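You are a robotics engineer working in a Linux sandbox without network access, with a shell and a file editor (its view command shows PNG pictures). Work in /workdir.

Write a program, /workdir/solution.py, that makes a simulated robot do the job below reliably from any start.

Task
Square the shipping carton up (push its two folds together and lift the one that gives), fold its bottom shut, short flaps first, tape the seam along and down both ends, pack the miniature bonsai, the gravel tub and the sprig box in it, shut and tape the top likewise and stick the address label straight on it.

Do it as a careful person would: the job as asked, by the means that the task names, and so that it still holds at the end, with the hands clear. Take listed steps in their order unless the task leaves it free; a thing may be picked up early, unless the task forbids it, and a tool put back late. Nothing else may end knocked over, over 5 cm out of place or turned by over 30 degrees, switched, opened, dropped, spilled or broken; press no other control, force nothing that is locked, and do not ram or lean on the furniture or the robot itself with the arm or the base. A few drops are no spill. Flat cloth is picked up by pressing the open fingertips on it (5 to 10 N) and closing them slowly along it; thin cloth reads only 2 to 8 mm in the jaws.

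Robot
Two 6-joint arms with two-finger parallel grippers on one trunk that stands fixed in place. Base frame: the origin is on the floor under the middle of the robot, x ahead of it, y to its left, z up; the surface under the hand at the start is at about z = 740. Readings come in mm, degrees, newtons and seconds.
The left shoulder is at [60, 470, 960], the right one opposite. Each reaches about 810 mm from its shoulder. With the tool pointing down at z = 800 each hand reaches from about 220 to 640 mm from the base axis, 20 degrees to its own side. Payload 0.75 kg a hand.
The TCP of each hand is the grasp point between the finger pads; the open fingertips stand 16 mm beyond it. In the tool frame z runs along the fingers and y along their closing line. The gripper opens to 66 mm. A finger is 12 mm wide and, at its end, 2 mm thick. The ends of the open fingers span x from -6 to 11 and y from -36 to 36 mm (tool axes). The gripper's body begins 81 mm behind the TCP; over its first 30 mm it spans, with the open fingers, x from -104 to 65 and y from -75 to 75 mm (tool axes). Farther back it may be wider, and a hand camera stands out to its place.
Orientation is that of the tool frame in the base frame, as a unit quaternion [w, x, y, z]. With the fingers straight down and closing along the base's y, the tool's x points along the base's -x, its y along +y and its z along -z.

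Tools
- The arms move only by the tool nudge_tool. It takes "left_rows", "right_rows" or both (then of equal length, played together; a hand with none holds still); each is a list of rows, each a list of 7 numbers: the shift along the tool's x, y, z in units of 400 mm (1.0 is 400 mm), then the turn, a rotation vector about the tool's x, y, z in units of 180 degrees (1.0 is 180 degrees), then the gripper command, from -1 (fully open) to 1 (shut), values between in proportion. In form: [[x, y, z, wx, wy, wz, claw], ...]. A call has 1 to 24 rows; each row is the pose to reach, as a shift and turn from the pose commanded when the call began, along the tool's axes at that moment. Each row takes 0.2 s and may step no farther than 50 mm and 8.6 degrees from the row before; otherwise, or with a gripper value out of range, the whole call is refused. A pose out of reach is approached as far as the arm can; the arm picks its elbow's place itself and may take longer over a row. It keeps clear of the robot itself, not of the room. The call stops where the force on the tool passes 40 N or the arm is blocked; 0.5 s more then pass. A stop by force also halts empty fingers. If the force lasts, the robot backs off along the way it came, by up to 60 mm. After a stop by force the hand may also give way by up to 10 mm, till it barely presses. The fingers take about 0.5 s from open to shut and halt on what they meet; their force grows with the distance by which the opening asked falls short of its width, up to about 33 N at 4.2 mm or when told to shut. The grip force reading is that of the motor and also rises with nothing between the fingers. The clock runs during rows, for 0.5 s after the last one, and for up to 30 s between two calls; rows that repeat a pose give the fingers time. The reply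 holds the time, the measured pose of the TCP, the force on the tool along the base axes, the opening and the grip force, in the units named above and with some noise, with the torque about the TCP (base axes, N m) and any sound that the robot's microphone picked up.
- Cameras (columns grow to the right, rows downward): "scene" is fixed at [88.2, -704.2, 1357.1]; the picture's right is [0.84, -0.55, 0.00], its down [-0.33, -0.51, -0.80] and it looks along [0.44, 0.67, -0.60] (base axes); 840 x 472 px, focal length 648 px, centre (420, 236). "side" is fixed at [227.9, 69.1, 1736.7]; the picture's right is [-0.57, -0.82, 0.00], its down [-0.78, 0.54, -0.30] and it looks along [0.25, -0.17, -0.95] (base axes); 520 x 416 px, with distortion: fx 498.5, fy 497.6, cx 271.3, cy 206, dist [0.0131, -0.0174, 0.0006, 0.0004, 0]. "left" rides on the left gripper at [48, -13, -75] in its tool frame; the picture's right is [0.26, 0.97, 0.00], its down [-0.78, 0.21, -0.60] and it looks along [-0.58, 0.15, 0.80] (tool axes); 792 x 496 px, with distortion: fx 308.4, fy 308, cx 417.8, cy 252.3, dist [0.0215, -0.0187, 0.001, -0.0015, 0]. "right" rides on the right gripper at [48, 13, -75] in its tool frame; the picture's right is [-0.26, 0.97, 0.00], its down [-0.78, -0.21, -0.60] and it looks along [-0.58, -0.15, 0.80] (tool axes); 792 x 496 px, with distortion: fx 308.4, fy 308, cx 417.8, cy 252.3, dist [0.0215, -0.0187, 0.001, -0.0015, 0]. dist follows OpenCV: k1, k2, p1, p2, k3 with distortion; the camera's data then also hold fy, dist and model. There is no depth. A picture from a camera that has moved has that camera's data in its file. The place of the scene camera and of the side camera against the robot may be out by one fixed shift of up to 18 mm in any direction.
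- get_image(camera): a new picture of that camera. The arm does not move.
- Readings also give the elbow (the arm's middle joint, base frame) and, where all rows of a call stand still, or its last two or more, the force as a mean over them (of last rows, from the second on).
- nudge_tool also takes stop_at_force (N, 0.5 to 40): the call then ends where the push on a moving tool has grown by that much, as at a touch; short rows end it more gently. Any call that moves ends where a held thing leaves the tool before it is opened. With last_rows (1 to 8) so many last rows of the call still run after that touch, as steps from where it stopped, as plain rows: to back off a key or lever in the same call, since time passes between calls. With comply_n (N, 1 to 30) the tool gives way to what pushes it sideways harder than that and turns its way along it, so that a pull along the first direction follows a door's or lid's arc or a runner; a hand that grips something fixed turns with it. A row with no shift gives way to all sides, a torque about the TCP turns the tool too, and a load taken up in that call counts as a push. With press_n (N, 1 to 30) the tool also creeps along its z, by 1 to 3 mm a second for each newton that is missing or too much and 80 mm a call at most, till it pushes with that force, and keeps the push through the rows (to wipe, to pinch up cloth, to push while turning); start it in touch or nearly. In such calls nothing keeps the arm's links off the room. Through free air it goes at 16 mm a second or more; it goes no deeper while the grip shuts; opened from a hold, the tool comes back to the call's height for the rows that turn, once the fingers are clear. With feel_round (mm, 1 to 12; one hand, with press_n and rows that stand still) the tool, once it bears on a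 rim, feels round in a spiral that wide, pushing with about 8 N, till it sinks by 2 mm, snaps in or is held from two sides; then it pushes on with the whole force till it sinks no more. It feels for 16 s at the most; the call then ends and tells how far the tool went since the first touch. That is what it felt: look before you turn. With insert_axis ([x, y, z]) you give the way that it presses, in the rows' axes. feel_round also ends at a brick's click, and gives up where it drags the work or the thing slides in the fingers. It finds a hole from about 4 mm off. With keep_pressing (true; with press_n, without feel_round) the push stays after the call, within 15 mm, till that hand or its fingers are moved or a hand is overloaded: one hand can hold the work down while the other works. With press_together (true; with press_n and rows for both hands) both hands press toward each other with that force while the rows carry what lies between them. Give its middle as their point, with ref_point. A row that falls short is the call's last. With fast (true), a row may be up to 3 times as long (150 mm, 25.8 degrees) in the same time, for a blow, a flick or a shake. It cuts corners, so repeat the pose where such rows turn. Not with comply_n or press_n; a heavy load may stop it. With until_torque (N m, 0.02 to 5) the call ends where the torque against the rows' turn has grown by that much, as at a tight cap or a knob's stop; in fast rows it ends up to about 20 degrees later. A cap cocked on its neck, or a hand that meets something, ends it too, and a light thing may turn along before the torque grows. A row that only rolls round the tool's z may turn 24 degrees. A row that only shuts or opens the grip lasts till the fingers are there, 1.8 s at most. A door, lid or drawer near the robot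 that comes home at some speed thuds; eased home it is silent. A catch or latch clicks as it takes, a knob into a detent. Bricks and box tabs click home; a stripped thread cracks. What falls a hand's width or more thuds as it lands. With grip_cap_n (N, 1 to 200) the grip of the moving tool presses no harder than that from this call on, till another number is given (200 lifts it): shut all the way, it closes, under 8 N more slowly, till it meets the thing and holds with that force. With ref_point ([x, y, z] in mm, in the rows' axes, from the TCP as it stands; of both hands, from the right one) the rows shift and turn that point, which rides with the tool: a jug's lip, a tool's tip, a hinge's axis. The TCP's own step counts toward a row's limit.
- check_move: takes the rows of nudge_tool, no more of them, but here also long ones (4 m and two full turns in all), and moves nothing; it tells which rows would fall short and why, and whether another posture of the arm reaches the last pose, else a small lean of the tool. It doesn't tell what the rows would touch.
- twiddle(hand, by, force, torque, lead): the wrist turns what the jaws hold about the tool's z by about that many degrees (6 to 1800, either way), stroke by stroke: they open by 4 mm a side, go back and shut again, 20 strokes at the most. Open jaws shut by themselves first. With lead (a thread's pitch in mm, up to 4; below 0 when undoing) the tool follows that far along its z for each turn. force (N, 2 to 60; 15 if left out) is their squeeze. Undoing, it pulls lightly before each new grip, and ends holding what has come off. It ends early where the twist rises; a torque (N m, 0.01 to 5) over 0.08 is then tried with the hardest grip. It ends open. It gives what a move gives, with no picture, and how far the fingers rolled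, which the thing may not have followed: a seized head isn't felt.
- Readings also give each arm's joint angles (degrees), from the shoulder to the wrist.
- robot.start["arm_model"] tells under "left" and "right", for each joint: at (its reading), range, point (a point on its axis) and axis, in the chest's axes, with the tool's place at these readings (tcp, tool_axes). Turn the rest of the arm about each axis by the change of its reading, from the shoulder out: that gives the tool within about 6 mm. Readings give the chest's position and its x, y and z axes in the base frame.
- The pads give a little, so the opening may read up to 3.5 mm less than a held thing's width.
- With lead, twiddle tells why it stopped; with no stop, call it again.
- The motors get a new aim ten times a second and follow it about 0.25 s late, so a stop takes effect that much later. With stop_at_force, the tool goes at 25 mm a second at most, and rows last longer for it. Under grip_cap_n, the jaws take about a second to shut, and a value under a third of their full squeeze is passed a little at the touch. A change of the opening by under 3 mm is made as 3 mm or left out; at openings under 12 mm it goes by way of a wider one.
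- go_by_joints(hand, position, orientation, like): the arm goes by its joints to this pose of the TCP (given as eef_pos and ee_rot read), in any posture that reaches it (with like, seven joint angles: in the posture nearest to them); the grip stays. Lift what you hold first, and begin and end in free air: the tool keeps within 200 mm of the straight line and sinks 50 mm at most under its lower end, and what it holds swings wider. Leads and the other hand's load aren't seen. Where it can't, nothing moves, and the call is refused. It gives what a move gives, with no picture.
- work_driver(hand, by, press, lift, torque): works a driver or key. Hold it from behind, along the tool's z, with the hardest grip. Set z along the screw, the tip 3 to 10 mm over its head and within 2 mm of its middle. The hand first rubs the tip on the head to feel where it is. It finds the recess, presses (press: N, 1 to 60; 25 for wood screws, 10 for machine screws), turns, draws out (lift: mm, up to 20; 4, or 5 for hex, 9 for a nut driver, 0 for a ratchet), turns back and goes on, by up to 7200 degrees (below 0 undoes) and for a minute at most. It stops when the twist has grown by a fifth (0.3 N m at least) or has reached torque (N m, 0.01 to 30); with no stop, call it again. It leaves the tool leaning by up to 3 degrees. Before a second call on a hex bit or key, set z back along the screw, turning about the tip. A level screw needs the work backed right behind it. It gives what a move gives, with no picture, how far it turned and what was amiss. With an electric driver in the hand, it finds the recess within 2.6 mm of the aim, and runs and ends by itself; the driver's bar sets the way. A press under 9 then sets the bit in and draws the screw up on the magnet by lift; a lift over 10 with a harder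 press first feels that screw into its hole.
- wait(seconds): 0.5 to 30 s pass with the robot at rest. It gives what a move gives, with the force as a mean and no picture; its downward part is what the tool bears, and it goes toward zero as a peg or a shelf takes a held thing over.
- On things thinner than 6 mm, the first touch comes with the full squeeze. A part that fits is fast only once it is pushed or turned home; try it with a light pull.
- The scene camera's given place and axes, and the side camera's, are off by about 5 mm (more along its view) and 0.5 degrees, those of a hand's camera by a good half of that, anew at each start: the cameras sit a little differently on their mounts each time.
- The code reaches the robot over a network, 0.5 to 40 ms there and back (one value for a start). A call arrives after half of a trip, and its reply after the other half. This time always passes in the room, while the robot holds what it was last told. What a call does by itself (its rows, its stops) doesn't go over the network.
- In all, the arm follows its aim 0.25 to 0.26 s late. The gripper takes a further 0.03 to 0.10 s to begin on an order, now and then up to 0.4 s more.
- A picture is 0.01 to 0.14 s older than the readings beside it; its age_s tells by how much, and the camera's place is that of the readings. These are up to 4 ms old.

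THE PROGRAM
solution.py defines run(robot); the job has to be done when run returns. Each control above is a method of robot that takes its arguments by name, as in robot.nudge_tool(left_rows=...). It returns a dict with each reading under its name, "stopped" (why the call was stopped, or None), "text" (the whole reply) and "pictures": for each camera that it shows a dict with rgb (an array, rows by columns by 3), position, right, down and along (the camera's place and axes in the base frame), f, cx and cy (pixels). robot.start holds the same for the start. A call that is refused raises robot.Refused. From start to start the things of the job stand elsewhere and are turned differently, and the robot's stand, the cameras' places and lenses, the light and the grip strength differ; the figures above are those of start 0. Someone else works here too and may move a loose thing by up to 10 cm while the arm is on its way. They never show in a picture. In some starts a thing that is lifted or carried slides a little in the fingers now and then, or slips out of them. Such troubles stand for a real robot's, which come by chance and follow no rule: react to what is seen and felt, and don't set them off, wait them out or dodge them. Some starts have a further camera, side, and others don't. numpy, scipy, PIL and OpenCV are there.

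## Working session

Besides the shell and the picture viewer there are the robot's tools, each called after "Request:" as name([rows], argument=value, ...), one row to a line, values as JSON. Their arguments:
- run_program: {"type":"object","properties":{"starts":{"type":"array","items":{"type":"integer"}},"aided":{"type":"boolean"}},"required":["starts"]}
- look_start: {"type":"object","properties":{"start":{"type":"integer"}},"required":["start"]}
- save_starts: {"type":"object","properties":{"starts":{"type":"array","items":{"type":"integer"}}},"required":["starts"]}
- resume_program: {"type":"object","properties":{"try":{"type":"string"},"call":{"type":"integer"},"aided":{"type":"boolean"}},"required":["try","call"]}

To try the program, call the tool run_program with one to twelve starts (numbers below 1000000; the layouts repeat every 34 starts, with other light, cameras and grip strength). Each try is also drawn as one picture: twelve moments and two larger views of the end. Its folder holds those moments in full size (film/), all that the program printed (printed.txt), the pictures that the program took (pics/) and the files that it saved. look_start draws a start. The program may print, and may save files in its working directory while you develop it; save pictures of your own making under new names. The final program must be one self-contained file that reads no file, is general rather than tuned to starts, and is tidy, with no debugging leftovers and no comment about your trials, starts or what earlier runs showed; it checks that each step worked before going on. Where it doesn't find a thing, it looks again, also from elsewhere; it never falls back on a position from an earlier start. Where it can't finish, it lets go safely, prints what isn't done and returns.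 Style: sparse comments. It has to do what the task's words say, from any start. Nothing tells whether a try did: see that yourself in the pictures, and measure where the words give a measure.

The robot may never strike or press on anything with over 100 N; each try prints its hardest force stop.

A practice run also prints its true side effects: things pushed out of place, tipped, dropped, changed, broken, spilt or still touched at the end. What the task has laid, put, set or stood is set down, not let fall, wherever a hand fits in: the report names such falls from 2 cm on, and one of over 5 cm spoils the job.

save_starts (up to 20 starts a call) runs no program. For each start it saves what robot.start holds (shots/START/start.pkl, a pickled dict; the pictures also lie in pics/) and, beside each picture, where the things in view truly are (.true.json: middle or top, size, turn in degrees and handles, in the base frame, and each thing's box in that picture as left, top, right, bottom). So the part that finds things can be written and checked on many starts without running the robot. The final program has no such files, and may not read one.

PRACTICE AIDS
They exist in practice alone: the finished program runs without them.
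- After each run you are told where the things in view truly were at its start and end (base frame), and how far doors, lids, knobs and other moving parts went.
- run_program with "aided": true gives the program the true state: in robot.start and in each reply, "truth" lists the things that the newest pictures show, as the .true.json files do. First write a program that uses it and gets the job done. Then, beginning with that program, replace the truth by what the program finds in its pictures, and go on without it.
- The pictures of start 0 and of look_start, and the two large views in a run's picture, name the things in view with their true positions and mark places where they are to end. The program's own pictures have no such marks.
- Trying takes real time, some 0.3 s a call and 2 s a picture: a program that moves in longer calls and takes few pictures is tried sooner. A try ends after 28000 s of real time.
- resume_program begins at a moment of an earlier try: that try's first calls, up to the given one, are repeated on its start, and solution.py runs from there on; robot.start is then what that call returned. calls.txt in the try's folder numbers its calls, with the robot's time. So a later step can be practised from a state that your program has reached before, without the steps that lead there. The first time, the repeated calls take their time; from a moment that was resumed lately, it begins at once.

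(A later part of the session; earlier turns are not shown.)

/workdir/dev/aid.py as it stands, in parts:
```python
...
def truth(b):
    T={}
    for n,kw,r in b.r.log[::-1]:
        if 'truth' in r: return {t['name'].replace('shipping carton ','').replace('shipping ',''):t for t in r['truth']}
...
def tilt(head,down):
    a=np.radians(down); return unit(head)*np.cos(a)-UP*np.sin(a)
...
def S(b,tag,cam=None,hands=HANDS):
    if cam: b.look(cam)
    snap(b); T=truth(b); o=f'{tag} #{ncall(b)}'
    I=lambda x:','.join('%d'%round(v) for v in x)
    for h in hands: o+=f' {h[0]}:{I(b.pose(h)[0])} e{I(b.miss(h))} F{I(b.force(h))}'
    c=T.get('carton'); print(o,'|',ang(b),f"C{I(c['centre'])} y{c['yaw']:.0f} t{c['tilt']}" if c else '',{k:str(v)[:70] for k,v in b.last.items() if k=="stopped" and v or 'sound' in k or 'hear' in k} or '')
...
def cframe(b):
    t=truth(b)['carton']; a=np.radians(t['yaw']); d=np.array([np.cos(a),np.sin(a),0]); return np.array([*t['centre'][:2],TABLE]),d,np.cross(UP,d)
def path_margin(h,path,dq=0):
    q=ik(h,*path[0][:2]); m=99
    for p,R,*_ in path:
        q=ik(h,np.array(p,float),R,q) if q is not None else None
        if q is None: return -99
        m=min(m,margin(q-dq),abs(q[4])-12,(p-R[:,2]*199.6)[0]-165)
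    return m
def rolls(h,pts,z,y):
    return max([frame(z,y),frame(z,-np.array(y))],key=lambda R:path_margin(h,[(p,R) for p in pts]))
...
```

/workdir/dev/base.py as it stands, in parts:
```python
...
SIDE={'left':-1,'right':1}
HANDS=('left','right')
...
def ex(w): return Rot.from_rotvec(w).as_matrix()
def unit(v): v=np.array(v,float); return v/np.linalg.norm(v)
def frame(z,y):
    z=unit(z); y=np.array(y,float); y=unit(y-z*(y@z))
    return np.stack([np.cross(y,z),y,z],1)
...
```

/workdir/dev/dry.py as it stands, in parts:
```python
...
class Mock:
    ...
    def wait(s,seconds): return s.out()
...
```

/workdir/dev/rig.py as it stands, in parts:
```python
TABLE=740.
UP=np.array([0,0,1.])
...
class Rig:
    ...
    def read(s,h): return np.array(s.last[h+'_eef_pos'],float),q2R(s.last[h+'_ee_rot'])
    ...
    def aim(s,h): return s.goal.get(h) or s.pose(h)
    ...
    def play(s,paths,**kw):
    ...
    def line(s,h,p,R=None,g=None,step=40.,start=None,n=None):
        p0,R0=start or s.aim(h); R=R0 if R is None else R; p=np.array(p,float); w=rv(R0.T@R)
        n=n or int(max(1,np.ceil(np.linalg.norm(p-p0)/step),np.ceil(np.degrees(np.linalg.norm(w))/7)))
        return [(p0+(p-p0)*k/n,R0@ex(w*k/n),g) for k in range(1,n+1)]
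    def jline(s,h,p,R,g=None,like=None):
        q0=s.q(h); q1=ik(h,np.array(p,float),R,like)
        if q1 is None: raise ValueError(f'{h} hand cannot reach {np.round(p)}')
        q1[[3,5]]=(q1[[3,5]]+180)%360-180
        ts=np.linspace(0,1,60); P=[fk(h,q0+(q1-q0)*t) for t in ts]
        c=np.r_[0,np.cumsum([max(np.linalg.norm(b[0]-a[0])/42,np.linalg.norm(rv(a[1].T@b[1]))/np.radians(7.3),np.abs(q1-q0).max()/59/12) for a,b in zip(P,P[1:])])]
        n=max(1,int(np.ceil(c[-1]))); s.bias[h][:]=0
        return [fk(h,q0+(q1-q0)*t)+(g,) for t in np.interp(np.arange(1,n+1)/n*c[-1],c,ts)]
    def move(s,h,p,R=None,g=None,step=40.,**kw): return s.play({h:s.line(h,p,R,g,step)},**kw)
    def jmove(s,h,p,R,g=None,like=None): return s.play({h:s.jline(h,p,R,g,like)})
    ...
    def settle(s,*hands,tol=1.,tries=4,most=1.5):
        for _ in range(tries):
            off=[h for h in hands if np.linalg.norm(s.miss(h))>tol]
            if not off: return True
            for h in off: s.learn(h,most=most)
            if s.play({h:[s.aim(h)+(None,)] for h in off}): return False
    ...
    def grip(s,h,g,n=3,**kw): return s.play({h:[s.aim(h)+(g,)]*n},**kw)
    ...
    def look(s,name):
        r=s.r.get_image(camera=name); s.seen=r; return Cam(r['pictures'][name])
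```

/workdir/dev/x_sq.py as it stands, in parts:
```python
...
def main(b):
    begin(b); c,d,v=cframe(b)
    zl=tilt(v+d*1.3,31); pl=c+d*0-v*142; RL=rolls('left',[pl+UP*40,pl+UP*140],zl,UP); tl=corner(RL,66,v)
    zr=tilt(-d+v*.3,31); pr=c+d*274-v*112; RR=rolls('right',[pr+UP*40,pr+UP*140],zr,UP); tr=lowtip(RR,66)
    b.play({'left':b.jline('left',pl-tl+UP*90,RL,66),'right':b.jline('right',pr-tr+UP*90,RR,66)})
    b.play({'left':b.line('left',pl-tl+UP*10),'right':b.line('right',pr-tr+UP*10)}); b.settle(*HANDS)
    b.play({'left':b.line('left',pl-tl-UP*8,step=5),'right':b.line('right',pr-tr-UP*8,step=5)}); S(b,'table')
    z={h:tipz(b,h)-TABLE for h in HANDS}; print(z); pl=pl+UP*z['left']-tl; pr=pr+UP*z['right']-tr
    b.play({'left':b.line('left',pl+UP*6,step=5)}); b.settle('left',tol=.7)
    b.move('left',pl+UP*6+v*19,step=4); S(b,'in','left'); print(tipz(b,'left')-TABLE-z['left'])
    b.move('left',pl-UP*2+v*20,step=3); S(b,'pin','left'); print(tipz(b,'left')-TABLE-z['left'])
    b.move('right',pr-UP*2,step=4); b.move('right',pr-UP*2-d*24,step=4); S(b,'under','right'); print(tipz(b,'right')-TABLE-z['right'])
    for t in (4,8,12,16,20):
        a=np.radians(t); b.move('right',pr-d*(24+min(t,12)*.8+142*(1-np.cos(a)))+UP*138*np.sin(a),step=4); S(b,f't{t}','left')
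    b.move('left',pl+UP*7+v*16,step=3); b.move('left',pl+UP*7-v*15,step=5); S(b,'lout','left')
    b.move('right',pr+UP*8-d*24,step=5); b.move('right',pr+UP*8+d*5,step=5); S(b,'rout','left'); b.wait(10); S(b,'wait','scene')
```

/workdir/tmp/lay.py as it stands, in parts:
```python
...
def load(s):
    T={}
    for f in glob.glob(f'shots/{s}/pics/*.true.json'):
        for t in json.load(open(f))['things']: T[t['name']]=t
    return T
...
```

```bash
cd /workdir && python3 - <<'E'
import pickle,re
O=pickle.load(open('runs/036_start7/ko.pkl','rb'))
for h,head,down,y,z,R,t in O:
    m=re.search(r'row ([\d, to]+)\(row (\d+): ([^;]*); short by ([\d.]+)',t)
    if not m: print(head,down,y,z,t[:60]); continue
    rows=[int(x) for x in re.findall(r'\d+',m[1])]
    print(head,down,y,z,'x',[290-11*(r-1) for r in rows[:1]],rows[:3],len(rows),rows[-1],m[3][-22:],m[4])
E
```

```text
-52 31 -80 870 x [290] [1, 2, 3] 23 23 (1 is at the shoulder) 29.0
-52 31 -80 910 x [290] [1, 2, 3] 23 23 uld meet the other arm 183.0
-52 31 -80 1000 x [290] [1, 2, 3] 23 23 uld meet the other arm 217.0
-52 31 0 870 x [213] [8, 9, 10] 16 23  meet the robot's body 11.0
-52 31 0 910 x [147] [14, 15, 16] 10 23  meet the robot's body 13.0
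-52 31 0 1000 x [290] [1, 2, 3] 4 4 uld meet the other arm 69.0
-52 31 0 1100 x [290] [1, 2, 3] 23 23 uld meet the other arm 178.0
-52 31 60 870 x [213] [8, 9, 10] 16 23  meet the robot's body 11.0
-52 31 60 910 x [147] [14, 15, 16] 10 23  meet the robot's body 13.0
-52 31 60 1000 every row is in reach
-52 31 60 1100 x [290] [1] 1 1 uld meet the other arm 5.0
-52 31 120 870 x [213] [8, 9, 10] 16 23  meet the robot's body 11.0
-52 31 120 910 x [147] [14, 15, 16] 10 23  meet the robot's body 13.0
-52 31 120 1000 every row is in reach
-52 31 120 1100 every row is in reach
-52 31 180 870 x [290] [1, 8, 9] 17 23 (1 is at the shoulder) 6.0
-52 31 180 910 x [290] [1, 14, 15] 11 23 (1 is at the shoulder) 5.0
-52 31 180 1000 every row is in reach
-52 31 180 1100 every row is in reach
-52 31 240 870 x [290] [1, 2, 3] 22 23 (1 is at the shoulder) 29.0
-52 31 240 910 x [290] [1, 2, 3] 16 23 (1 is at the shoulder) 25.0
-52 31 240 1000 x [290] [1, 2, 3] 5 5 (1 is at the shoulder) 16.0
-52 31 240 1100 x [290] [1, 2, 3] 5 5 pose from this posture 12.0
0 33 -80 870 x [290] [1, 2, 3] 18 23 (1 is at the shoulder) 35.0
0 33 -80 910 x [290] [1, 2, 3] 23 23 uld meet the other arm 123.0
0 33 -80 1000 x [290] [1, 2, 3] 23 23 uld meet the other arm 147.0
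0 33 0 870 x [169] [12, 13, 14] 12 23  meet the robot's body 5.0
0 33 0 910 x [114] [17, 18, 19] 7 23  meet the robot's body 14.0
0 33 0 1000 every row is in reach
0 33 0 1100 x [290] [1, 2, 3] 23 23 uld meet the other arm 42.0
0 33 60 870 x [169] [12, 13, 14] 12 23  meet the robot's body 5.0
0 33 60 910 x [114] [17, 18, 19] 7 23  meet the robot's body 14.0
0 33 60 1000 every row is in reach
0 33 60 1100 every row is in reach
0 33 120 870 x [169] [12, 13, 14] 12 23  meet the robot's body 4.0
0 33 120 910 x [114] [17, 18, 19] 7 23  meet the robot's body 14.0
0 33 120 1000 every row is in reach
0 33 120 1100 every row is in reach
0 33 180 870 x [158] [13, 14, 15] 11 23  meet the robot's body 11.0
0 33 180 910 x [114] [17, 18, 19] 7 23  meet the robot's body 14.0
0 33 180 1000 every row is in reach
0 33 180 1100 every row is in reach
0 33 240 870 x [158] [13, 14, 15] 11 23  meet the robot's body 7.0
0 33 240 910 x [114] [17, 18, 19] 7 23  meet the robot's body 14.0
0 33 240 1000 every row is in reach
0 33 240 1100 every row is in reach
-90 45 -80 870 x [290] [1, 2, 3] 23 23 (1 is at the shoulder) 36.0
-90 45 -80 910 x [290] [1, 2, 3] 23 23 uld meet the other arm 131.0
-90 45 -80 1000 x [290] [1, 2, 3] 23 23 uld meet the other arm 176.0
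-90 45 0 870 x [235] [6, 7, 8] 18 23  meet the robot's body 13.0
-90 45 0 910 x [235] [6, 7, 8] 18 23  meet the robot's body 14.0
-90 45 0 1000 x [290] [1, 2, 3] 5 23 uld meet the other arm 54.0
-90 45 0 1100 x [290] [1, 2, 3] 23 23 uld meet the other arm 72.0
-90 45 60 870 x [235] [6, 7, 8] 18 23  meet the robot's body 13.0
-90 45 60 910 x [235] [6, 7, 8] 18 23  meet the robot's body 14.0
-90 45 60 1000 x [48] [23] 1 23 (1 is at the shoulder) 13.0
-90 45 60 1100 x [59] [22, 23] 2 23 (1 is at the shoulder) 12.0
-90 45 120 870 x [235] [6, 7, 8] 18 23  meet the robot's body 13.0
-90 45 120 910 x [235] [6, 7, 8] 18 23  meet the robot's body 14.0
-90 45 120 1000 x [48] [23] 1 23 (1 is at the shoulder) 13.0
-90 45 120 1100 x [59] [22, 23] 2 23 (1 is at the shoulder) 11.0
-90 45 180 870 x [235] [6, 7, 8] 18 23  meet the robot's body 13.0
-90 45 180 910 x [235] [6, 7, 8] 18 23  meet the robot's body 14.0
-90 45 180 1000 x [48] [23] 1 23 (1 is at the shoulder) 13.0
-90 45 180 1100 x [59] [22, 23] 2 23 (1 is at the shoulder) 8.0
-90 45 240 870 x [235] [6, 7, 8] 18 23  meet the robot's body 13.0
-90 45 240 910 x [235] [6, 7, 8] 18 23  meet the robot's body 14.0
-90 45 240 1000 x [59] [22, 23] 2 23 (1 is at the shoulder) 7.0
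-90 45 240 1100 x [59] [22, 23] 2 23 (1 is at the shoulder) 7.0
0 90 -80 870 x [290] [1, 2, 3] 22 23 (1 is at the shoulder) 33.0
0 90 -80 910 x [290] [1, 2, 7] 19 23 (1 is at the shoulder) 13.0
0 90 -80 1000 x [290] [1, 2, 3] 23 23 uld meet the other arm 114.0
0 90 0 870 x [213] [8, 9, 10] 16 23  meet the robot's body 7.0
0 90 0 910 x [224] [7, 8, 9] 17 23  meet the robot's body 13.0
0 90 0 1000 x [180] [11, 12, 13] 13 23  meet the robot's body 11.0
0 90 0 1100 x [290] [1] 1 1 uld meet the other arm 19.0
0 90 60 870 x [213] [8, 9, 10] 16 23  meet the robot's body 6.0
0 90 60 910 x [224] [7, 8, 9] 17 23  meet the robot's body 13.0
0 90 60 1000 x [180] [11, 12, 13] 13 23  meet the robot's body 11.0
0 90 60 1100 every row is in reach
0 90 120 870 x [191] [10, 11, 12] 14 23  meet the robot's body 12.0
0 90 120 910 x [224] [7, 8, 9] 17 23  meet the robot's body 12.0
0 90 120 1000 x [180] [11, 12, 13] 13 23  meet the robot's body 11.0
0 90 120 1100 every row is in reach
0 90 180 870 x [191] [10, 11, 12] 14 23  meet the robot's body 12.0
0 90 180 910 x [224] [7, 8, 9] 17 23  meet the robot's body 12.0
0 90 180 1000 x [180] [11, 12, 13] 13 23  meet the robot's body 12.0
0 90 180 1100 every row is in reach
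0 90 240 870 x [191] [10, 11, 12] 14 23  meet the robot's body 13.0
0 90 240 910 x [224] [7, 8, 9] 17 23  meet the robot's body 12.0
0 90 240 1000 x [180] [11, 12, 13] 13 23  meet the robot's body 12.0
0 90 240 1100 every row is in reach
```

```bash
cd /workdir
cat >> dev/base.py <<'E'
def hull(h,p,R,gap=66.):
    g=gap/2; P=[(x*a,y*b,z) for a in(-1,1) for b in(-1,1) for x,y,z in((6,g+2,16),(25,g+25,-48),(32,75,-75),(32,75,-95),(30,30,-130),(30,35,-200))]
    P+=[(x,y,z) for x in(-110,-70) for y in(-25,25) for z in(-97,-130)]+[(65,13*SIDE[h]+y,z) for y in(-22,22) for z in(-70,-100)]
    return np.array(P,float)@R.T+p
def trunk_gap(h,p,R,gap=66.):
    P=hull(h,p,R,gap); return np.maximum(P[:,0]-174,P[:,2]-846).min()
E
sed -i 's/(p-R\[:,2\]\*199.6)\[0\]-165)/trunk_gap(h,p,R))/' dev/aid.py; cat dev/dry.py
```

```text
# kinematic mock: python3 dev/dry.py [start] [run call]
import sys,pickle,json,glob,os,numpy as np
sys.path.insert(0,'/workdir'); exec(open('/workdir/dev/base.py').read())
S=sys.argv[1] if len(sys.argv)>1 else '7'
import solution
class Mock:
    class Refused(Exception): pass
    def __init__(s):
        if len(sys.argv)>2:
            L=[l for l in load(glob.glob(f'/workdir/runs/{sys.argv[1]}*')[0]) if l[0]!='note']; k=int(sys.argv[2])-solution.BASE; st=dict(L[0][2]); 
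            for l in L[:k+1]:
                pics=dict(st['pictures'],**l[2]['pictures']); st.update(l[2]); st['pictures']=pics
            s.start=st
        else:
            s.start=pickle.load(open(f'/workdir/shots/{S}/start.pkl','rb')); T={}
            for f in glob.glob(f'/workdir/shots/{S}/pics/*.true.json'):
                for t in json.load(open(f))['things']: T[t['name']]=t
            s.start['truth']=list(T.values())
        s.st=dict(s.start,stopped=None,text=''); s.n=0
    def out(s): s.n+=1; return dict(s.st,pictures={})
    def nudge_tool(s,**kw):
        for h in HANDS:
            rows=kw.get(h+'_rows')
            if not rows: continue
            assert len(rows)<=24
            p0,R0=np.array(s.st[h+'_eef_pos']),q2R(s.st[h+'_ee_rot']); q=q6(s.st,h)
            for r in rows:
                p,R=p0+R0@np.array(r[:3])*400,R0@ex(np.array(r[3:6])*np.pi); q=ik(h,p,R,q)
                assert q is not None and margin(q)>=0,(h,p,q)
                W=p-R[:,2]*199.6
                if W[0]<165 and W[2]>800 and abs(W[1])<330: print('near trunk',h,W.round(),file=sys.stderr)
            s.st[h+'_eef_pos']=list(p); s.st[h+'_ee_rot']=R2q(R); s.st[h+'_joint angles']=[q[0],q[1],0,*q[2:]]; s.st[h+'_opening']=33*(1-r[6])
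        return s.out()
    def get_image(s,camera): return dict(s.out(),pictures={camera:s.start['pictures'].get(camera) or list(s.start['pictures'].values())[0]})
    def go_by_joints(s,hand,position,orientation,like=None):
        q=ik(hand,np.array(position),q2R(orientation),None if like is None else np.array(like[:2]+like[3:])); s.st[hand+'_eef_pos']=position; s.st[hand+'_ee_rot']=orientation; s.st[hand+'_joint angles']=[q[0],q[1],0,*q[2:]]; return s.out()
    def wait(s,seconds): return s.out()
    def check_move(s,**kw): return s.out()
import solution; os.chdir('/workdir/tmp'); m=Mock(); solution.run(m)
t=open('out.txt').read(); i=t.find('Traceback'); print('dry ok, calls',m.n) if i<0 else print(t[max(0,i-200):i]+'\n'.join(l for l in t[i:].split('\n') if '~~' not in l and '^^' not in l))
```

```bash
cd /workdir && python3 - <<'E'
s=open('dev/dry.py').read()
s=s.replace("""                W=p-R[:,2]*199.6
                if W[0]<165 and W[2]>800 and abs(W[1])<330: print('near trunk',h,W.round(),file=sys.stderr)""","""                if trunk_gap(h,p,R)<0: print('near trunk',h,p.round(),round(trunk_gap(h,p,R)),file=sys.stderr)""")
open('dev/dry.py','w').write(s)
E
sed -i 's/zl=tilt(v+d\*1.3,31)/zl=tilt(v+d*1.0,31)/' dev/x_sq.py; ./mk dev/x_sq.py 7
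```

```text
near trunk left [316. -61. 772.] -1
dry ok, calls 40
```

```bash
cd /workdir && sed -i 's/zl=tilt(v+d\*1.0,31)/zl=tilt(v+d*1.0,33)/' dev/x_sq.py; ./mk dev/x_sq.py 7
```

```text
dry ok, calls 40
```

Request:
run_program(starts=[7], aided=true)

```text
start 7: the program ran to its end; ended at 50 s after 40 calls; force stops 0; side effects: none; picture: runs/037_start7/film.png
truly, at the start (base frame, mm): shipping carton middle [450.0, -55.0, 742.0], turned -90.0 degrees; miniature bonsai middle [456.0, 315.0, 783.0], turned -162.0 degrees; shipping carton inside top [400.0, -55.0, 818.0], turned -90.0 degrees; gravel tub middle [312.0, 283.0, 771.0], turned 174.0 degrees; sprig box middle [315.0, 152.0, 757.0], turned -12.0 degrees; address label middle [555.0, 220.0, 815.0], turned -90.0 degrees; shipping carton front bottom flap middle [356.0, -55.0, 742.0], turned to 0.0 degrees (shut 90.0, open 0.0); shipping carton left bottom flap middle [360.0, -20.0, 748.0], turned to 0.0 degrees (shut 90.0, open 0.0); shipping carton back bottom flap middle [356.0, -205.0, 751.0], turned to 0.0 degrees (shut 90.0, open 0.0); shipping carton left wall middle [450.0, -20.0, 748.0], turned to 2.0 degrees (shut 90.0, open 0.0); shipping carton back wall middle [450.0, -205.0, 751.0], turned to 178.0 degrees (shut 90.0, open 0.0); label feeder middle [581.0, 220.0, 777.0], turned -90.0 degrees; shipping carton left top flap middle [540.0, -20.0, 748.0], turned to 0.0 degrees (shut 90.0, open 0.0); shipping carton front top flap middle [544.0, -55.0, 742.0], turned to 0.0 degrees (shut 90.0, open 0.0); shipping carton back top flap middle [544.0, -205.0, 751.0], turned to 0.0 degrees (shut 90.0, open 0.0); red tape gun middle [464.0, -456.0, 769.0], turned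 10.0 degrees
truly, at the end (base frame, mm): shipping carton middle [453.0, -58.0, 742.0], turned -90.0 degrees; miniature bonsai middle [456.0, 315.0, 783.0], turned -162.0 degrees; shipping carton inside top [404.0, -58.0, 819.0], turned -90.0 degrees; gravel tub middle [312.0, 283.0, 771.0], turned 174.0 degrees; sprig box middle [315.0, 152.0, 757.0], turned -12.0 degrees; address label middle [555.0, 220.0, 815.0], turned -90.0 degrees; shipping carton front bottom flap middle [359.0, -58.0, 742.0], turned to -0.7 degrees (shut 90.0, open 0.0); shipping carton left bottom flap middle [363.0, -23.0, 750.0], turned to 0.0 degrees (shut 90.0, open 0.0); shipping carton right bottom flap middle [364.0, -243.0, 747.0], turned to 1.3 degrees (shut 90.0, open 0.0); shipping carton back bottom flap middle [360.0, -208.0, 754.0], turned to -1.3 degrees (shut 90.0, open 0.0); shipping carton right wall middle [453.0, -244.0, 746.0], turned to 2.7 degrees (shut 90.0, open 0.0); shipping carton left wall middle [453.0, -23.0, 749.0], turned to 2.7 degrees (shut 90.0, open 0.0); shipping carton back wall middle [453.0, -208.0, 753.0], turned to 177.3 degrees (shut 90.0, open 0.0); red tape gun middle [464.0, -456.0, 769.0], turned 10.0 degrees; shipping carton right top flap middle [543.0, -243.0, 745.0], turned to 0.2 degrees (shut 90.0, open 0.0); shipping carton back top flap middle [547.0, -208.0, 753.0], turned to 0.0 degrees (shut 90.0, open 0.0)
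truly, parts that move: shipping carton front bottom flap turns from 90 (shut) to 0 (open) degrees: 0 at the start, -2.4 to 0 on the way, -0.7 at the end; shipping carton left bottom flap turns from 90 (shut) to 0 (open) degrees: 0 at the start, 0 to 0 on the way, 0 at the end; shipping carton back bottom flap turns from 90 (shut) to 0 (open) degrees: 0 at the start, -2.2 to 0 on the way, -1.3 at the end; shipping carton left wall turns from 90 (shut) to 0 (open) degrees: 2 at the start, 2 to 16.9 on the way, 2.7 at the end; shipping carton back wall turns from 90 (shut) to 0 (open) degrees: 178 at the start, 163.1 to 178 on the way, 177.3 at the end; shipping carton left top flap turns from 90 (shut) to 0 (open) degrees: 0 at the start, 0 to 0 on the way, 0 at the end; shipping carton front top flap turns from 90 (shut) to 0 (open) degrees: 0 at the start, 0 to 0.4 on the way, 0.4 at the end; shipping carton back top flap turns from 90 (shut) to 0 (open) degrees: 0 at the start, 0 to 0 on the way, 0 at the end
```

```bash
cd /workdir && ./last && ./mo left,right,scene 4 400 - 3:
```

```text
/workdir/runs/037_start7
table #10 l:308,-66,779 e0,-3,9 F-7,14,15 r:341,-327,776 e1,-2,6 F-8,-10,20 | lw2.0 C450,-55,742 y-90 t0 
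{'left': np.float64(0.473309326662843), 'right': np.float64(-2.3943412180119594)}
in #17 l:325,-64,786 e-2,-1,1 F-2,3,3 r:340,-327,776 e1,-3,5 F-11,-13,24 | lw2.0 C453,-55,742 y-91 t0 
7.033518042434366
pin #19 l:328,-64,782 e0,-1,6 F-2,3,4 r:341,-327,776 e1,-3,5 F-11,-13,25 | lw2.0 C453,-55,742 y-91 t0 
3.7851857971453455
under #22 l:328,-65,783 e1,-2,6 F-2,2,4 r:344,-309,777 e5,-8,3 F-2,-9,10 | lw2.0 rw2.0 C454,-56,742 y-91 t0 
0.7932251317265582
t4 #24 l:329,-65,783 e1,-2,6 F-1,3,3 r:339,-299,784 e0,-2,-2 F2,-2,-5 | kb-0.1 fb-0.1 lw4.8 rb0.6 rw4.8 C454,-56,742 y-91 t0 
t8 #26 l:329,-64,783 e2,-1,6 F-1,3,5 r:339,-295,792 e0,-2,-3 F2,-2,-5 | kb-0.8 fb-0.6 lw8.0 rb1.4 rw8.0 C455,-55,742 y-91 t0 
t12 #28 l:330,-65,783 e2,-1,6 F-1,4,5 r:339,-291,802 e-1,-3,-3 F2,-2,-7 | kb-1.2 fb-1.2 lw11.1 rb2.0 rw11.1 C455,-55,742 y-91 t0 
t16 #30 l:330,-65,783 e2,-1,6 F-2,3,6 r:338,-289,811 e-1,-3,-3 F2,-2,-5 | kb-1.7 fb-1.9 ft0.3 lw13.9 rb2.6 rw13.9 C455,-55,743 y-91 t1 
t20 #32 l:330,-65,783 e2,-2,6 F-2,3,6 r:340,-286,820 e1,-3,-3 F3,-1,-6 | kb-2.1 fb-2.3 ft0.4 lw16.9 rb3.1 rw17.0 C455,-55,744 y-91 t1 
lout #35 l:293,-62,785 e1,1,0 F1,-2,-3 r:337,-284,820 e-2,-1,-3 F1,-1,-4 | kb-2.1 fb-1.6 lw7.1 rb2.6 rw7.1 C455,-51,751 y-91 t5 
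rout #38 l:293,-62,786 e1,1,0 F2,-3,-3 r:340,-329,783 e1,1,-1 F-2,1,2 | kb-1.3 fb-0.7 lw2.7 rb1.3 rt0.2 rw2.7 C453,-58,742 y-90 t0 
wait #40 l:293,-62,787 e0,1,2 F1,-2,-2 r:341,-330,783 e2,0,0 F-1,1,0 | kb-1.3 fb-0.7 lw2.7 rb1.3 rt0.2 rw2.7 C453,-58,742 y-90 t0 
/workdir/runs/037_start7 11 (750, 1600, 3)
```

```bash
cd /workdir
cat > dev/x_sq2.py <<'E'
def fold(c,d,t): a=np.radians(t); return c+d*(110+150*np.cos(a))+UP*(3.5+150*np.sin(a))
def main(b):
    b.look('scene'); c,d,v=cframe(b); pr,RR=b.aim('right'); pl,RL=b.aim('left')
    for k in (1,2):
        b.move('right',pr+UP*9*k-d*4*k,step=4); S(b,'more','left')
    b.move('right',pr-UP*22+d*4,step=6)
    b.play({'left':b.line('left',pl+UP*9,step=5)+b.line('left',pl+UP*12-v*25,start=(pl+UP*9,RL),step=9)})
    b.move('right',pr-UP*30+d*40,step=8); S(b,'free','scene'); c,d,v=cframe(b)
    b.play({h:b.line(h,b.aim(h)[0]+UP*110) for h in HANDS})
    zl=tilt(d,41); pl=c-d*122+UP*1-zl*16; RL=frame(zl,UP); RL=RL if RL[:,0]@v>0 else frame(zl,-UP)
    zr=tilt(-d,80); pr=c+d*285+UP*5-zr*16; RR=rolls('right',[pr],zr,v)
    if RR[:,0]@d>0: RR=frame(zr,-RR[:,1])
    b.play({'left':b.jline('left',pl+UP*80,RL,0),'right':b.jline('right',pr+UP*80,RR,66)})
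    b.play({'left':b.line('left',pl),'right':b.line('right',pr)}); b.settle(*HANDS); S(b,'set','scene')
    pl=pl+d*12; b.move('left',pl,step=6)
    def at(t,over): return fold(c,d,t)+d*(8-over)-UP*min(17,150*np.sin(np.radians(t))-3)-zr*16
    b.move('right',at(7,0),step=6); S(b,'touch','scene')
    for t,o in ((8,8),(10,14),(15,16),(25,14),(45,10),(70,8),(90,6),(100,6)):
        b.push['left']=d*min(o,10)*.6
        b.play({'right':b.line('right',at(t,o),step=8),'left':[b.aim('left')+(None,)]}); S(b,f't{t}','scene')
    b.push['left']=np.zeros(3)
    b.play({'right':b.line('right',at(100,-60),step=10),'left':b.line('left',pl-d*20)}); S(b,'rel','scene')
E
./mk dev/x_sq2.py 037 32
```

```text
dry ok, calls 40
```

Request:
resume_program(try="037_start7", call=32, aided=true)

```text
start 7: the program ran to its end; ended at 76 s after 40 calls; force stops 0; side effects: post carton right is still touched; picture: runs/038_start7/film.png
truly, at the start (base frame, mm): shipping carton middle [450.0, -55.0, 742.0], turned -90.0 degrees; miniature bonsai middle [456.0, 315.0, 783.0], turned -162.0 degrees; shipping carton inside top [400.0, -55.0, 818.0], turned -90.0 degrees; gravel tub middle [312.0, 283.0, 771.0], turned 174.0 degrees; sprig box middle [315.0, 152.0, 757.0], turned -12.0 degrees; address label middle [555.0, 220.0, 815.0], turned -90.0 degrees; shipping carton front bottom flap middle [356.0, -55.0, 742.0], turned to 0.0 degrees (shut 90.0, open 0.0); shipping carton left bottom flap middle [360.0, -20.0, 748.0], turned to 0.0 degrees (shut 90.0, open 0.0); shipping carton back bottom flap middle [356.0, -205.0, 751.0], turned to 0.0 degrees (shut 90.0, open 0.0); shipping carton left wall middle [450.0, -20.0, 748.0], turned to 2.0 degrees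 (shut 90.0, open 0.0); shipping carton back wall middle [450.0, -205.0, 751.0], turned to 178.0 degrees (shut 90.0, open 0.0); label feeder middle [581.0, 220.0, 777.0], turned -90.0 degrees; shipping carton left top flap middle [540.0, -20.0, 748.0], turned to 0.0 degrees (shut 90.0, open 0.0); shipping carton front top flap middle [544.0, -55.0, 742.0], turned to 0.0 degrees (shut 90.0, open 0.0); shipping carton back top flap middle [544.0, -205.0, 751.0], turned to 0.0 degrees (shut 90.0, open 0.0); red tape gun middle [464.0, -456.0, 769.0], turned 10.0 degrees
truly, at the end (base frame, mm): shipping carton middle [453.0, -52.0, 778.0], turned -89.0 degrees; miniature bonsai middle [456.0, 315.0, 783.0], turned -162.0 degrees; shipping carton inside top [403.0, -28.0, 850.0], turned -89.0 degrees; gravel tub middle [312.0, 283.0, 771.0], turned 174.0 degrees; sprig box middle [315.0, 152.0, 757.0], turned -12.0 degrees; address label middle [555.0, 220.0, 815.0], turned -90.0 degrees; shipping carton right wall middle [455.0, -184.0, 885.0], turned to 50.5 degrees (shut 90.0, open 0.0); shipping carton left wall middle [451.0, 28.0, 814.0], turned to 50.5 degrees (shut 90.0, open 0.0); shipping carton right bottom flap middle [365.0, -184.0, 885.0], turned to 1.3 degrees (shut 90.0, open 0.0); shipping carton left bottom flap middle [361.0, 26.0, 814.0], turned to 0.0 degrees (shut 90.0, open 0.0); shipping carton left top flap middle [541.0, 29.0, 814.0], turned to -0.1 degrees (shut 90.0, open 0.0); shipping carton back wall middle [454.0, -103.0, 922.0], turned to 129.5 degrees (shut 90.0, open 0.0); shipping carton front bottom flap middle [359.0, -54.0, 778.0], turned to 0.1 degrees (shut 90.0, open 0.0); shipping carton back bottom flap middle [360.0, -105.0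, 923.0], turned to -1.2 degrees (shut 90.0, open 0.0); shipping carton front top flap middle [547.0, -51.0, 778.0], turned to 1.2 degrees (shut 90.0, open 0.0); shipping carton back top flap middle [547.0, -102.0, 922.0], turned to 0.0 degrees (shut 90.0, open 0.0)
truly, parts that move: shipping carton front bottom flap turns from 90 (shut) to 0 (open) degrees: 0 at the start, -2.4 to 0.1 on the way, 0.1 at the end; shipping carton left bottom flap turns from 90 (shut) to 0 (open) degrees: 0 at the start, 0 to 0 on the way, 0 at the end; shipping carton back bottom flap turns from 90 (shut) to 0 (open) degrees: 0 at the start, -3 to 0 on the way, -1.2 at the end; shipping carton left wall turns from 90 (shut) to 0 (open) degrees: 2 at the start, 2 to 80 on the way, 50.5 at the end; shipping carton back wall turns from 90 (shut) to 0 (open) degrees: 178 at the start, 100 to 178 on the way, 129.5 at the end; shipping carton left top flap turns from 90 (shut) to 0 (open) degrees: 0 at the start, -0.1 to 0 on the way, -0.1 at the end; shipping carton front top flap turns from 90 (shut) to 0 (open) degrees: 0 at the start, 0 to 1.2 on the way, 1.2 at the end; shipping carton back top flap turns from 90 (shut) to 0 (open) degrees: 0 at the start, 0 to 0 on the way, 0 at the end
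```

```bash
cd /workdir && ./last && ./mo scene 4 400 250,0,700,330 1:
```

```text
/workdir/runs/038_start7
more #35 l:331,-65,784 e3,-2,7 F-4,6,9 r:340,-283,828 e1,-4,-4 F3,-3,-7 | kb-2.4 fb-2.3 ft0.4 lw18.8 rb3.5 rw18.8 C456,-55,745 y-91 t1 
more #37 l:332,-66,787 e4,-3,10 F-2,3,8 r:340,-280,835 e0,-6,-6 F0,-5,-7 | kb-3.0 fb-2.4 ft0.8 lw18.2 rb4.1 rw18.2 C456,-55,747 y-91 t2 
free #41 l:304,-63,788 e1,0,0 F1,-3,-3 r:339,-322,791 e0,1,-2 F-2,1,2 | kb-1.3 fb-0.6 lt-0.1 lw5.0 rb1.3 rw5.0 C448,-67,742 y-89 t0 
set #51 l:446,67,752 e0,0,1 F1,0,3 r:453,-355,760 e0,-1,-1 F4,1,-3 | kb-1.3 fb-0.6 ft0.6 lt-0.1 lw5.0 rb1.3 rw5.0 C448,-67,742 y-89 t0 
touch #54 l:451,62,752 e5,7,1 F-5,8,7 r:454,-338,762 e1,-1,0 F-3,-1,1 | kb-1.3 ft0.6 lt-0.1 lw5.0 rb1.3 rw5.0 C448,-67,742 y-89 t0 
t8 #56 l:446,54,753 e0,-1,1 F-2,7,2 r:455,-338,763 e2,-9,0 F-2,-5,1 | kb-1.3 fb-0.1 lt-0.1 lw5.2 rb1.3 rw5.2 C450,-70,742 y-89 t0 
t10 #58 l:446,54,752 e0,-1,1 F0,6,3 r:455,-337,765 e3,-16,-3 F0,-6,-3 | kb-1.3 fb-0.1 lt-0.1 lw6.2 rb1.3 rw6.2 C453,-70,742 y-90 t0 
t15 #60 l:445,55,752 e-1,-1,1 F-1,7,6 r:457,-336,778 e4,-19,-3 F-1,-8,-3 | kb-1.3 fb0.1 lt-0.1 lw11.1 rb1.3 rw11.1 C454,-70,742 y-90 t0 
t25 #62 l:447,55,752 e1,0,1 F-1,7,2 r:457,-331,803 e5,-21,-2 F0,-9,-2 | kb-1.3 fb0.1 lt-0.1 lw15.0 rb1.3 rw15.0 C455,-69,746 y-90 t2 
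t45 #64 l:447,56,752 e1,1,1 F-3,9,2 r:458,-301,848 e6,-17,0 F0,-8,1 | kb-1.3 fb0.1 ft0.6 lt-0.1 lw41.4 rb1.3 rw41.4 C456,-68,742 y-90 t0 
t70 #66 l:445,53,753 e-1,-2,1 F0,4,-1 r:456,-239,886 e5,-8,2 F-3,-5,1 | kb-1.2 fb0.1 ft0.6 lt-0.1 lw72.0 rb1.3 rw72.0 C454,-72,742 y-90 t0 
t90 #68 l:444,53,752 e-1,-2,1 F-1,5,1 r:452,-186,893 e2,-4,0 F-4,-4,1 | kb-1.2 fb0.1 ft0.6 lt-0.1 lw80.0 rb1.3 rt0.1 rw80.0 C455,-70,766 y-90 t12 
t100 #70 l:445,53,752 e-1,-2,1 F0,3,3 r:459,-170,892 e10,-15,2 F-5,-10,3 | kb-1.2 fb0.1 ft1.1 lt-0.1 lw74.2 rb1.3 rt0.1 rw74.2 C456,-64,786 y-89 t23 
rel #72 l:441,68,752 e-5,-8,1 F0,-3,1 r:451,-223,889 e1,-1,-1 F5,4,-1 | kb-1.2 fb0.1 ft1.2 lt-0.1 lw50.5 rb1.3 rw50.5 C453,-52,778 y-89 t19 
/workdir/runs/038_start7 12 (879, 1600, 3)
```

View /workdir/tmp/m.png

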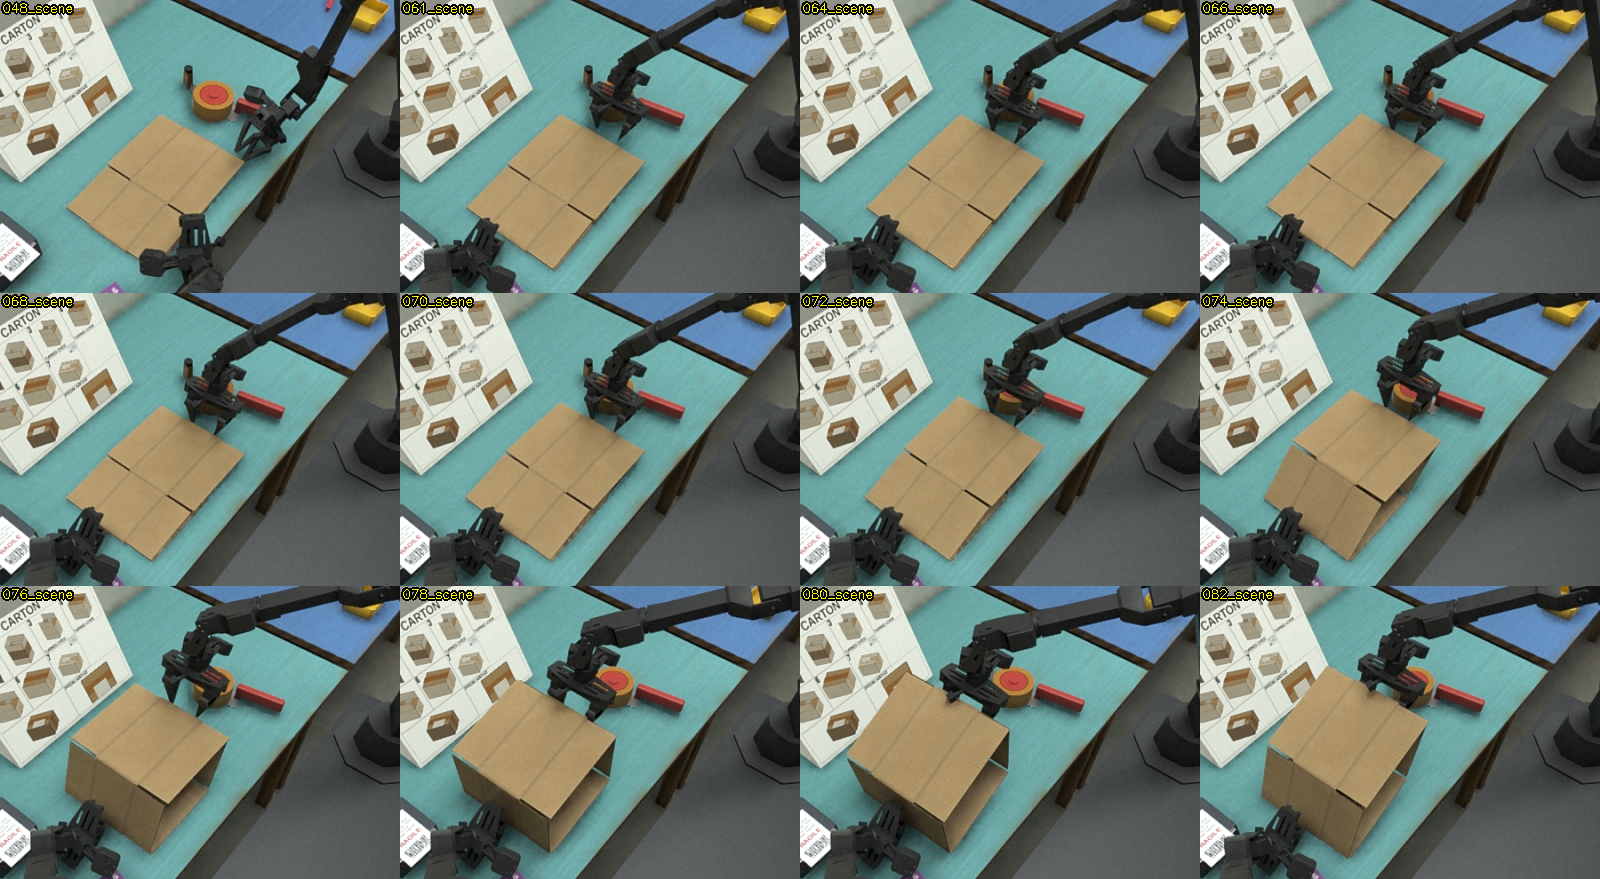

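```bash
cd /workdir
cat >> dev/aid.py <<'E'
def tube(b):
    T=truth(b); t=T['carton']; a=np.radians(t['yaw']); d=np.array([np.cos(a),np.sin(a),0])
    th=[T[n]['now'] if n!='back wall' else 180-T[n]['now'] for n in('left wall','right wall','back wall') if n in T]
    return np.array(t['centre'],float),d,np.cross(UP,d),th[0]
def pick_roll(h,make):
    return max((make(1),make(-1)),key=lambda P:path_margin(h,P))
E
cat > dev/x_up.py <<'E'
def fold(c,d,t): a=np.radians(t); return c+d*(110+150*np.cos(a))+UP*(3.5+150*np.sin(a))
def main(b):
    b.look('scene'); c,d,v=cframe(b); pr,RR=b.aim('right'); pl,RL=b.aim('left'); b.push['left']=np.zeros(3)
    b.play({'right':[(pr+fold(c,d,t)-fold(c,d,70)+d*(70-t)*.3,RR,None) for t in range(65,29,-5)],'left':[(pl,RL,None)]})
    b.play({'right':b.line('right',b.aim('right')[0]+d*20+UP*60),'left':b.line('left',pl-d*30+UP*150)}); S(b,'free','scene')
    c,d,v,th=tube(b); c[2]=TABLE; a=np.radians(th); u=150*np.cos(a); mid=c+d*u/2+UP*(3.5+75*np.sin(a))
    z=unit(v-d*.8); g=c+d*(u+28)-v*122+UP*(5+150*np.sin(a)); end=np.array([400,-40,740+132.])
    def make(s):
        R=frame(z,UP*s); P=[(g-z*60,R,46),(g,R,46)]
        for t in np.linspace(0,1,14)[1:]:
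            f=t*np.pi/2; M=ex(-d*f); m=mid+(end-mid)*t; m[2]=TABLE+132*np.sin(f)+(mid[2]-TABLE)*np.cos(f)+min(t*30,6)
            P.append((m+M@(g-mid),M@R,0))
        return P
    P=pick_roll('right',make); print(path_margin('right',P),P[-1][0])
    b.jmove('right',P[0][0]+UP*40,P[0][1],46); b.move('right',P[0][0]); b.settle('right'); b.move('right',g,step=15); b.grip('right',0,4); S(b,'pinch','scene')
    b.play({'right':P[2:8]}); S(b,'half','scene'); b.play({'right':P[8:]}); S(b,'up','scene')
    b.move('right',P[-1][0]-UP*6); S(b,'down','scene')
    c,d,v,th=tube(b); z=tilt(d,60); g=c-d*42; g[2]=TABLE+264-13
    R=rolls('left',[g,g-z*60],z,v); b.jmove('left',g-z*70,R,44); b.settle('left'); b.move('left',g,step=15); b.grip('left',0,4); S(b,'both','scene')
    pr,RR=b.aim('right'); e=lambda t:75*(d*np.cos(np.radians(t))+v*np.sin(np.radians(t)))
    def to(t0,t1): b.play({h:[(p+s*(e(t)-e(th)),Q,None) for t in np.linspace(t0,t1,7)[1:]] for h,p,Q,s in(('left',g,R,-1),('right',pr,RR,1))}); S(b,f't{t1}','scene')
    to(th,75); to(75,100); to(100,125); to(125,92)
    b.play({h:[b.aim(h)+(30,)]*3 for h in HANDS}); S(b,'rel','scene'); b.wait(10); S(b,'wait','scene')
E
./mk dev/x_up.py 038 66; head -c 600 tmp/out.txt
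```

```text
72,742 y-90 t0 
-7.583496321981288 [ 472.8  -91.2 1000. ]
pinch #81 l:457,93,907 e11,8,5 F0,4,-1 r:332,-149,887 e0,-3,-1 F-3,-5,1 | kb-1.2 fb0.1 ft0.6 lt-0.1 lw72.0 rb1.3 rw72.0 C454,-72,742 y-90 t0 
Traceback (most recent call last):
  File "/workdir/solution.py", line 286, in main
    b.play({'right':P[2:8]}); S(b,'half','scene'); b.play({'right':P[8:]}); S(b,'up','scene')
  File "/workdir/solution.py", line 143, in play
    for q,(_,_,g) in zip(s.joints(h,v),v):
  File "/workdir/solution.py", line 136, in joints
    if q is None or margin(q-s.dq[h])<0 or abs(q[4])<8: raise ValueError(f'{h} hand cannot reach {np.round(p)} {q}')
ValueError: right hand cannot reach [ 386. -121. 1025.] [  47.    -4.   120.7 -180.9   -4.4  -60.1]
free #70 l:457,93,907 e11,8,5 F0,4,-1 r:456,-353,884 e5,-12,7 F-3,-5,1 | kb-1.2 fb0.1 ft0.6 lt-0.1 lw72.0 rb1.3 rw72.0 C454,-72,742 y-90 t0 
-7.583496321981288 [ 472.8  -91.2 1000. ]
pinch #81 l:457,93,907 e11,8,5 F0,4,-1 r:332,-149,887 e0,-3,-1 F-3,-5,1 | kb-1.2 fb0.1 ft0.6 lt-0.1 lw72.0 rb1.3 rw72.0 C454,-72,742 y-90 t0 
Traceback (most recent call last):
  File "/workdir/solution.py", line 286, in main
    b.play({'right':P[2:8]}); S(b,'half','scene'); b.play({'right':P[8:]}); S(b,'up','scene')
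    ~~~~~~^^^^^^^^^^^^^^^^^^
  File "/workdir/solution.py", line 143, in play
    for q,(_,_,g) i
```

```bash
cd /workdir && python3 - <<'E'
s=open('dev/x_up.py').read()
s=s.replace("z=unit(v-d*.8); g=c+d*(u+28)-v*122+UP*(5+150*np.sin(a)); end=np.array([400,-40,740+132.])","z=tilt(v-d*.35,10); g=c+d*(u+45)-v*120+UP*(14+150*np.sin(a)); end=np.array([390,-70,740+132.])")
s=s.replace("c,d,v,th=tube(b); c[2]=TABLE;","c,d,v,th=tube(b); th=min(th,44); c[2]=TABLE;")
open('dev/x_up.py','w').write(s)
E
./mk dev/x_up.py 038 66; head -c 300 tmp/out.txt
```

```text
near trunk right [ 269. -230.  874.] -14
near trunk right [ 271. -228.  875.] -11
b0.1 ft0.6 lt-0.1 lw72.0 rb1.3 rw72.0 C454,-72,742 y-90 t0 
t75 #97 l:455,-34,982 e2,0,-9 F0,4,-1 r:459,-172,997 e6,-7,5 F-3,-5,1 | kb-1.2 fb0.1 ft0.6 lt-0.1 lw72.0 rb1.3 rw72.0 C454,-72,742 y-90 t0 
Traceback (most recent call last):
  File "/workdir/solution.py", line 291, in to
    def to(t0,t1): b.play({h:[(p+s*(e(t)-e(th)),Q,None) for t in np.linspace(t0,t1,7)[1:]] for h,p,Q,s in(('left',g,R,-1),('right',pr,RR,1))}); S(b,f't{t1}','scene')
  File "/workdir/solution.py", line 143, in play
    for q,(_,_,g) in zip(s.joints(h,v),v):
  File "/workdir/solution.py", line 136, in joints
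    if q is None or margin(q-s.dq[h])<0 or abs(q[4])<8: raise ValueError(f'{h} hand cannot reach {np.round(p)} {q}')
ValueError: left hand cannot reach [451. -44. 991.] None
free #70 l:457,93,907 e11,8,5 F0,4,-1 r:456,-353,884 e5,-12,7 F-3,-5,1 | kb-1.2 fb0.1 ft0.6 lt-0.1 lw72.0 rb1.3 rw72.0 C454,-72,742 y-90 t0 
-6.939109057864243 [ 452.6 -169.   998. ]
pinch #80 l:457,93,907 e11,8,5 F0,4,-1 r:334,-227,861 e0,-2,3 F-3,-5,1 | kb-1.2 fb0.1 ft0.6 lt-0.1 lw72.0 rb1.3 rw72.
```

```bash
cd /workdir && sed -i 's/P=\[(g-z\*60,R,46)/P=[(g-z*38,R,46)/' dev/x_up.py; ./mk dev/x_up.py 038 66 | cut -c1-100 | head -3
```

```text
b0.1 ft0.6 lt-0.1 lw72.0 rb1.3 rw72.0 C454,-72,742 y-90 t0 
t75 #94 l:455,-34,982 e2,0,-9 F0,4,-1 r:460,-172,997 e6,-7,5 F-3,-5,1 | kb-1.2 fb0.1 ft0.6 lt-0.1 lw
Traceback (most recent call last):
```

Request:
resume_program(try="038_start7", call=66, aided=true)

```text
start 7: the program ran to its end; ended at 103 s after 24 calls; force stops 0; side effects: none; picture: runs/039_start7/film.png
truly, at the start (base frame, mm): shipping carton middle [450.0, -55.0, 742.0], turned -90.0 degrees; miniature bonsai middle [456.0, 315.0, 783.0], turned -162.0 degrees; shipping carton inside top [400.0, -55.0, 818.0], turned -90.0 degrees; gravel tub middle [312.0, 283.0, 771.0], turned 174.0 degrees; sprig box middle [315.0, 152.0, 757.0], turned -12.0 degrees; address label middle [555.0, 220.0, 815.0], turned -90.0 degrees; shipping carton front bottom flap middle [356.0, -55.0, 742.0], turned to 0.0 degrees (shut 90.0, open 0.0); shipping carton left bottom flap middle [360.0, -20.0, 748.0], turned to 0.0 degrees (shut 90.0, open 0.0); shipping carton back bottom flap middle [356.0, -205.0, 751.0], turned to 0.0 degrees (shut 90.0, open 0.0); shipping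 carton left wall middle [450.0, -20.0, 748.0], turned to 2.0 degrees (shut 90.0, open 0.0); shipping carton back wall middle [450.0, -205.0, 751.0], turned to 178.0 degrees (shut 90.0, open 0.0); label feeder middle [581.0, 220.0, 777.0], turned -90.0 degrees; shipping carton left top flap middle [540.0, -20.0, 748.0], turned to 0.0 degrees (shut 90.0, open 0.0); shipping carton front top flap middle [544.0, -55.0, 742.0], turned to 0.0 degrees (shut 90.0, open 0.0); shipping carton back top flap middle [544.0, -205.0, 751.0], turned to 0.0 degrees (shut 90.0, open 0.0); red tape gun middle [464.0, -456.0, 769.0], turned 10.0 degrees
truly, at the end (base frame, mm): shipping carton middle [451.0, -70.0, 742.0], turned -91.0 degrees; miniature bonsai middle [456.0, 315.0, 783.0], turned -162.0 degrees; shipping carton inside top [402.0, -69.0, 818.0], turned -91.0 degrees; gravel tub middle [312.0, 283.0, 771.0], turned 174.0 degrees; sprig box middle [315.0, 152.0, 757.0], turned -12.0 degrees; address label middle [555.0, 220.0, 815.0], turned -90.0 degrees; shipping carton back wall middle [450.0, -207.0, 806.0], turned to 156.3 degrees (shut 90.0, open 0.0); shipping carton back top flap middle [544.0, -208.0, 806.0], turned to 0.0 degrees (shut 90.0, open 0.0); shipping carton left wall middle [452.0, -27.0, 776.0], turned to 23.7 degrees (shut 90.0, open 0.0); shipping carton left bottom flap middle [362.0, -27.0, 776.0], turned to 0.0 degrees (shut 90.0, open 0.0); shipping carton back bottom flap middle [356.0, -206.0, 807.0], turned to -1.2 degrees (shut 90.0, open 0.0); shipping carton front bottom flap middle [358.0, -69.0, 742.0], turned to 0.2 degrees (shut 90.0, open 0.0); shipping carton right wall middle [450.0, -249.0, 772.0], turned to 23.7 degrees (shut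 90.0, open 0.0); shipping carton left top flap middle [542.0, -28.0, 776.0], turned to -0.1 degrees (shut 90.0, open 0.0); shipping carton right bottom flap middle [360.0, -248.0, 773.0], turned to 1.3 degrees (shut 90.0, open 0.0); shipping carton front top flap middle [545.0, -71.0, 742.0], turned to 0.6 degrees (shut 90.0, open 0.0)
truly, parts that move: shipping carton front bottom flap turns from 90 (shut) to 0 (open) degrees: 0 at the start, -2.4 to 0.2 on the way, 0.2 at the end; shipping carton left bottom flap turns from 90 (shut) to 0 (open) degrees: 0 at the start, 0 to 0 on the way, 0 at the end; shipping carton back bottom flap turns from 90 (shut) to 0 (open) degrees: 0 at the start, -3 to 0 on the way, -1.2 at the end; shipping carton left wall turns from 90 (shut) to 0 (open) degrees: 2 at the start, 2 to 72 on the way, 23.7 at the end; shipping carton back wall turns from 90 (shut) to 0 (open) degrees: 178 at the start, 108 to 178 on the way, 156.3 at the end; shipping carton left top flap turns from 90 (shut) to 0 (open) degrees: 0 at the start, -0.1 to 0 on the way, -0.1 at the end; shipping carton front top flap turns from 90 (shut) to 0 (open) degrees: 0 at the start, 0 to 0.8 on the way, 0.6 at the end; shipping carton back top flap turns from 90 (shut) to 0 (open) degrees: 0 at the start, 0 to 0 on the way, 0 at the end
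```

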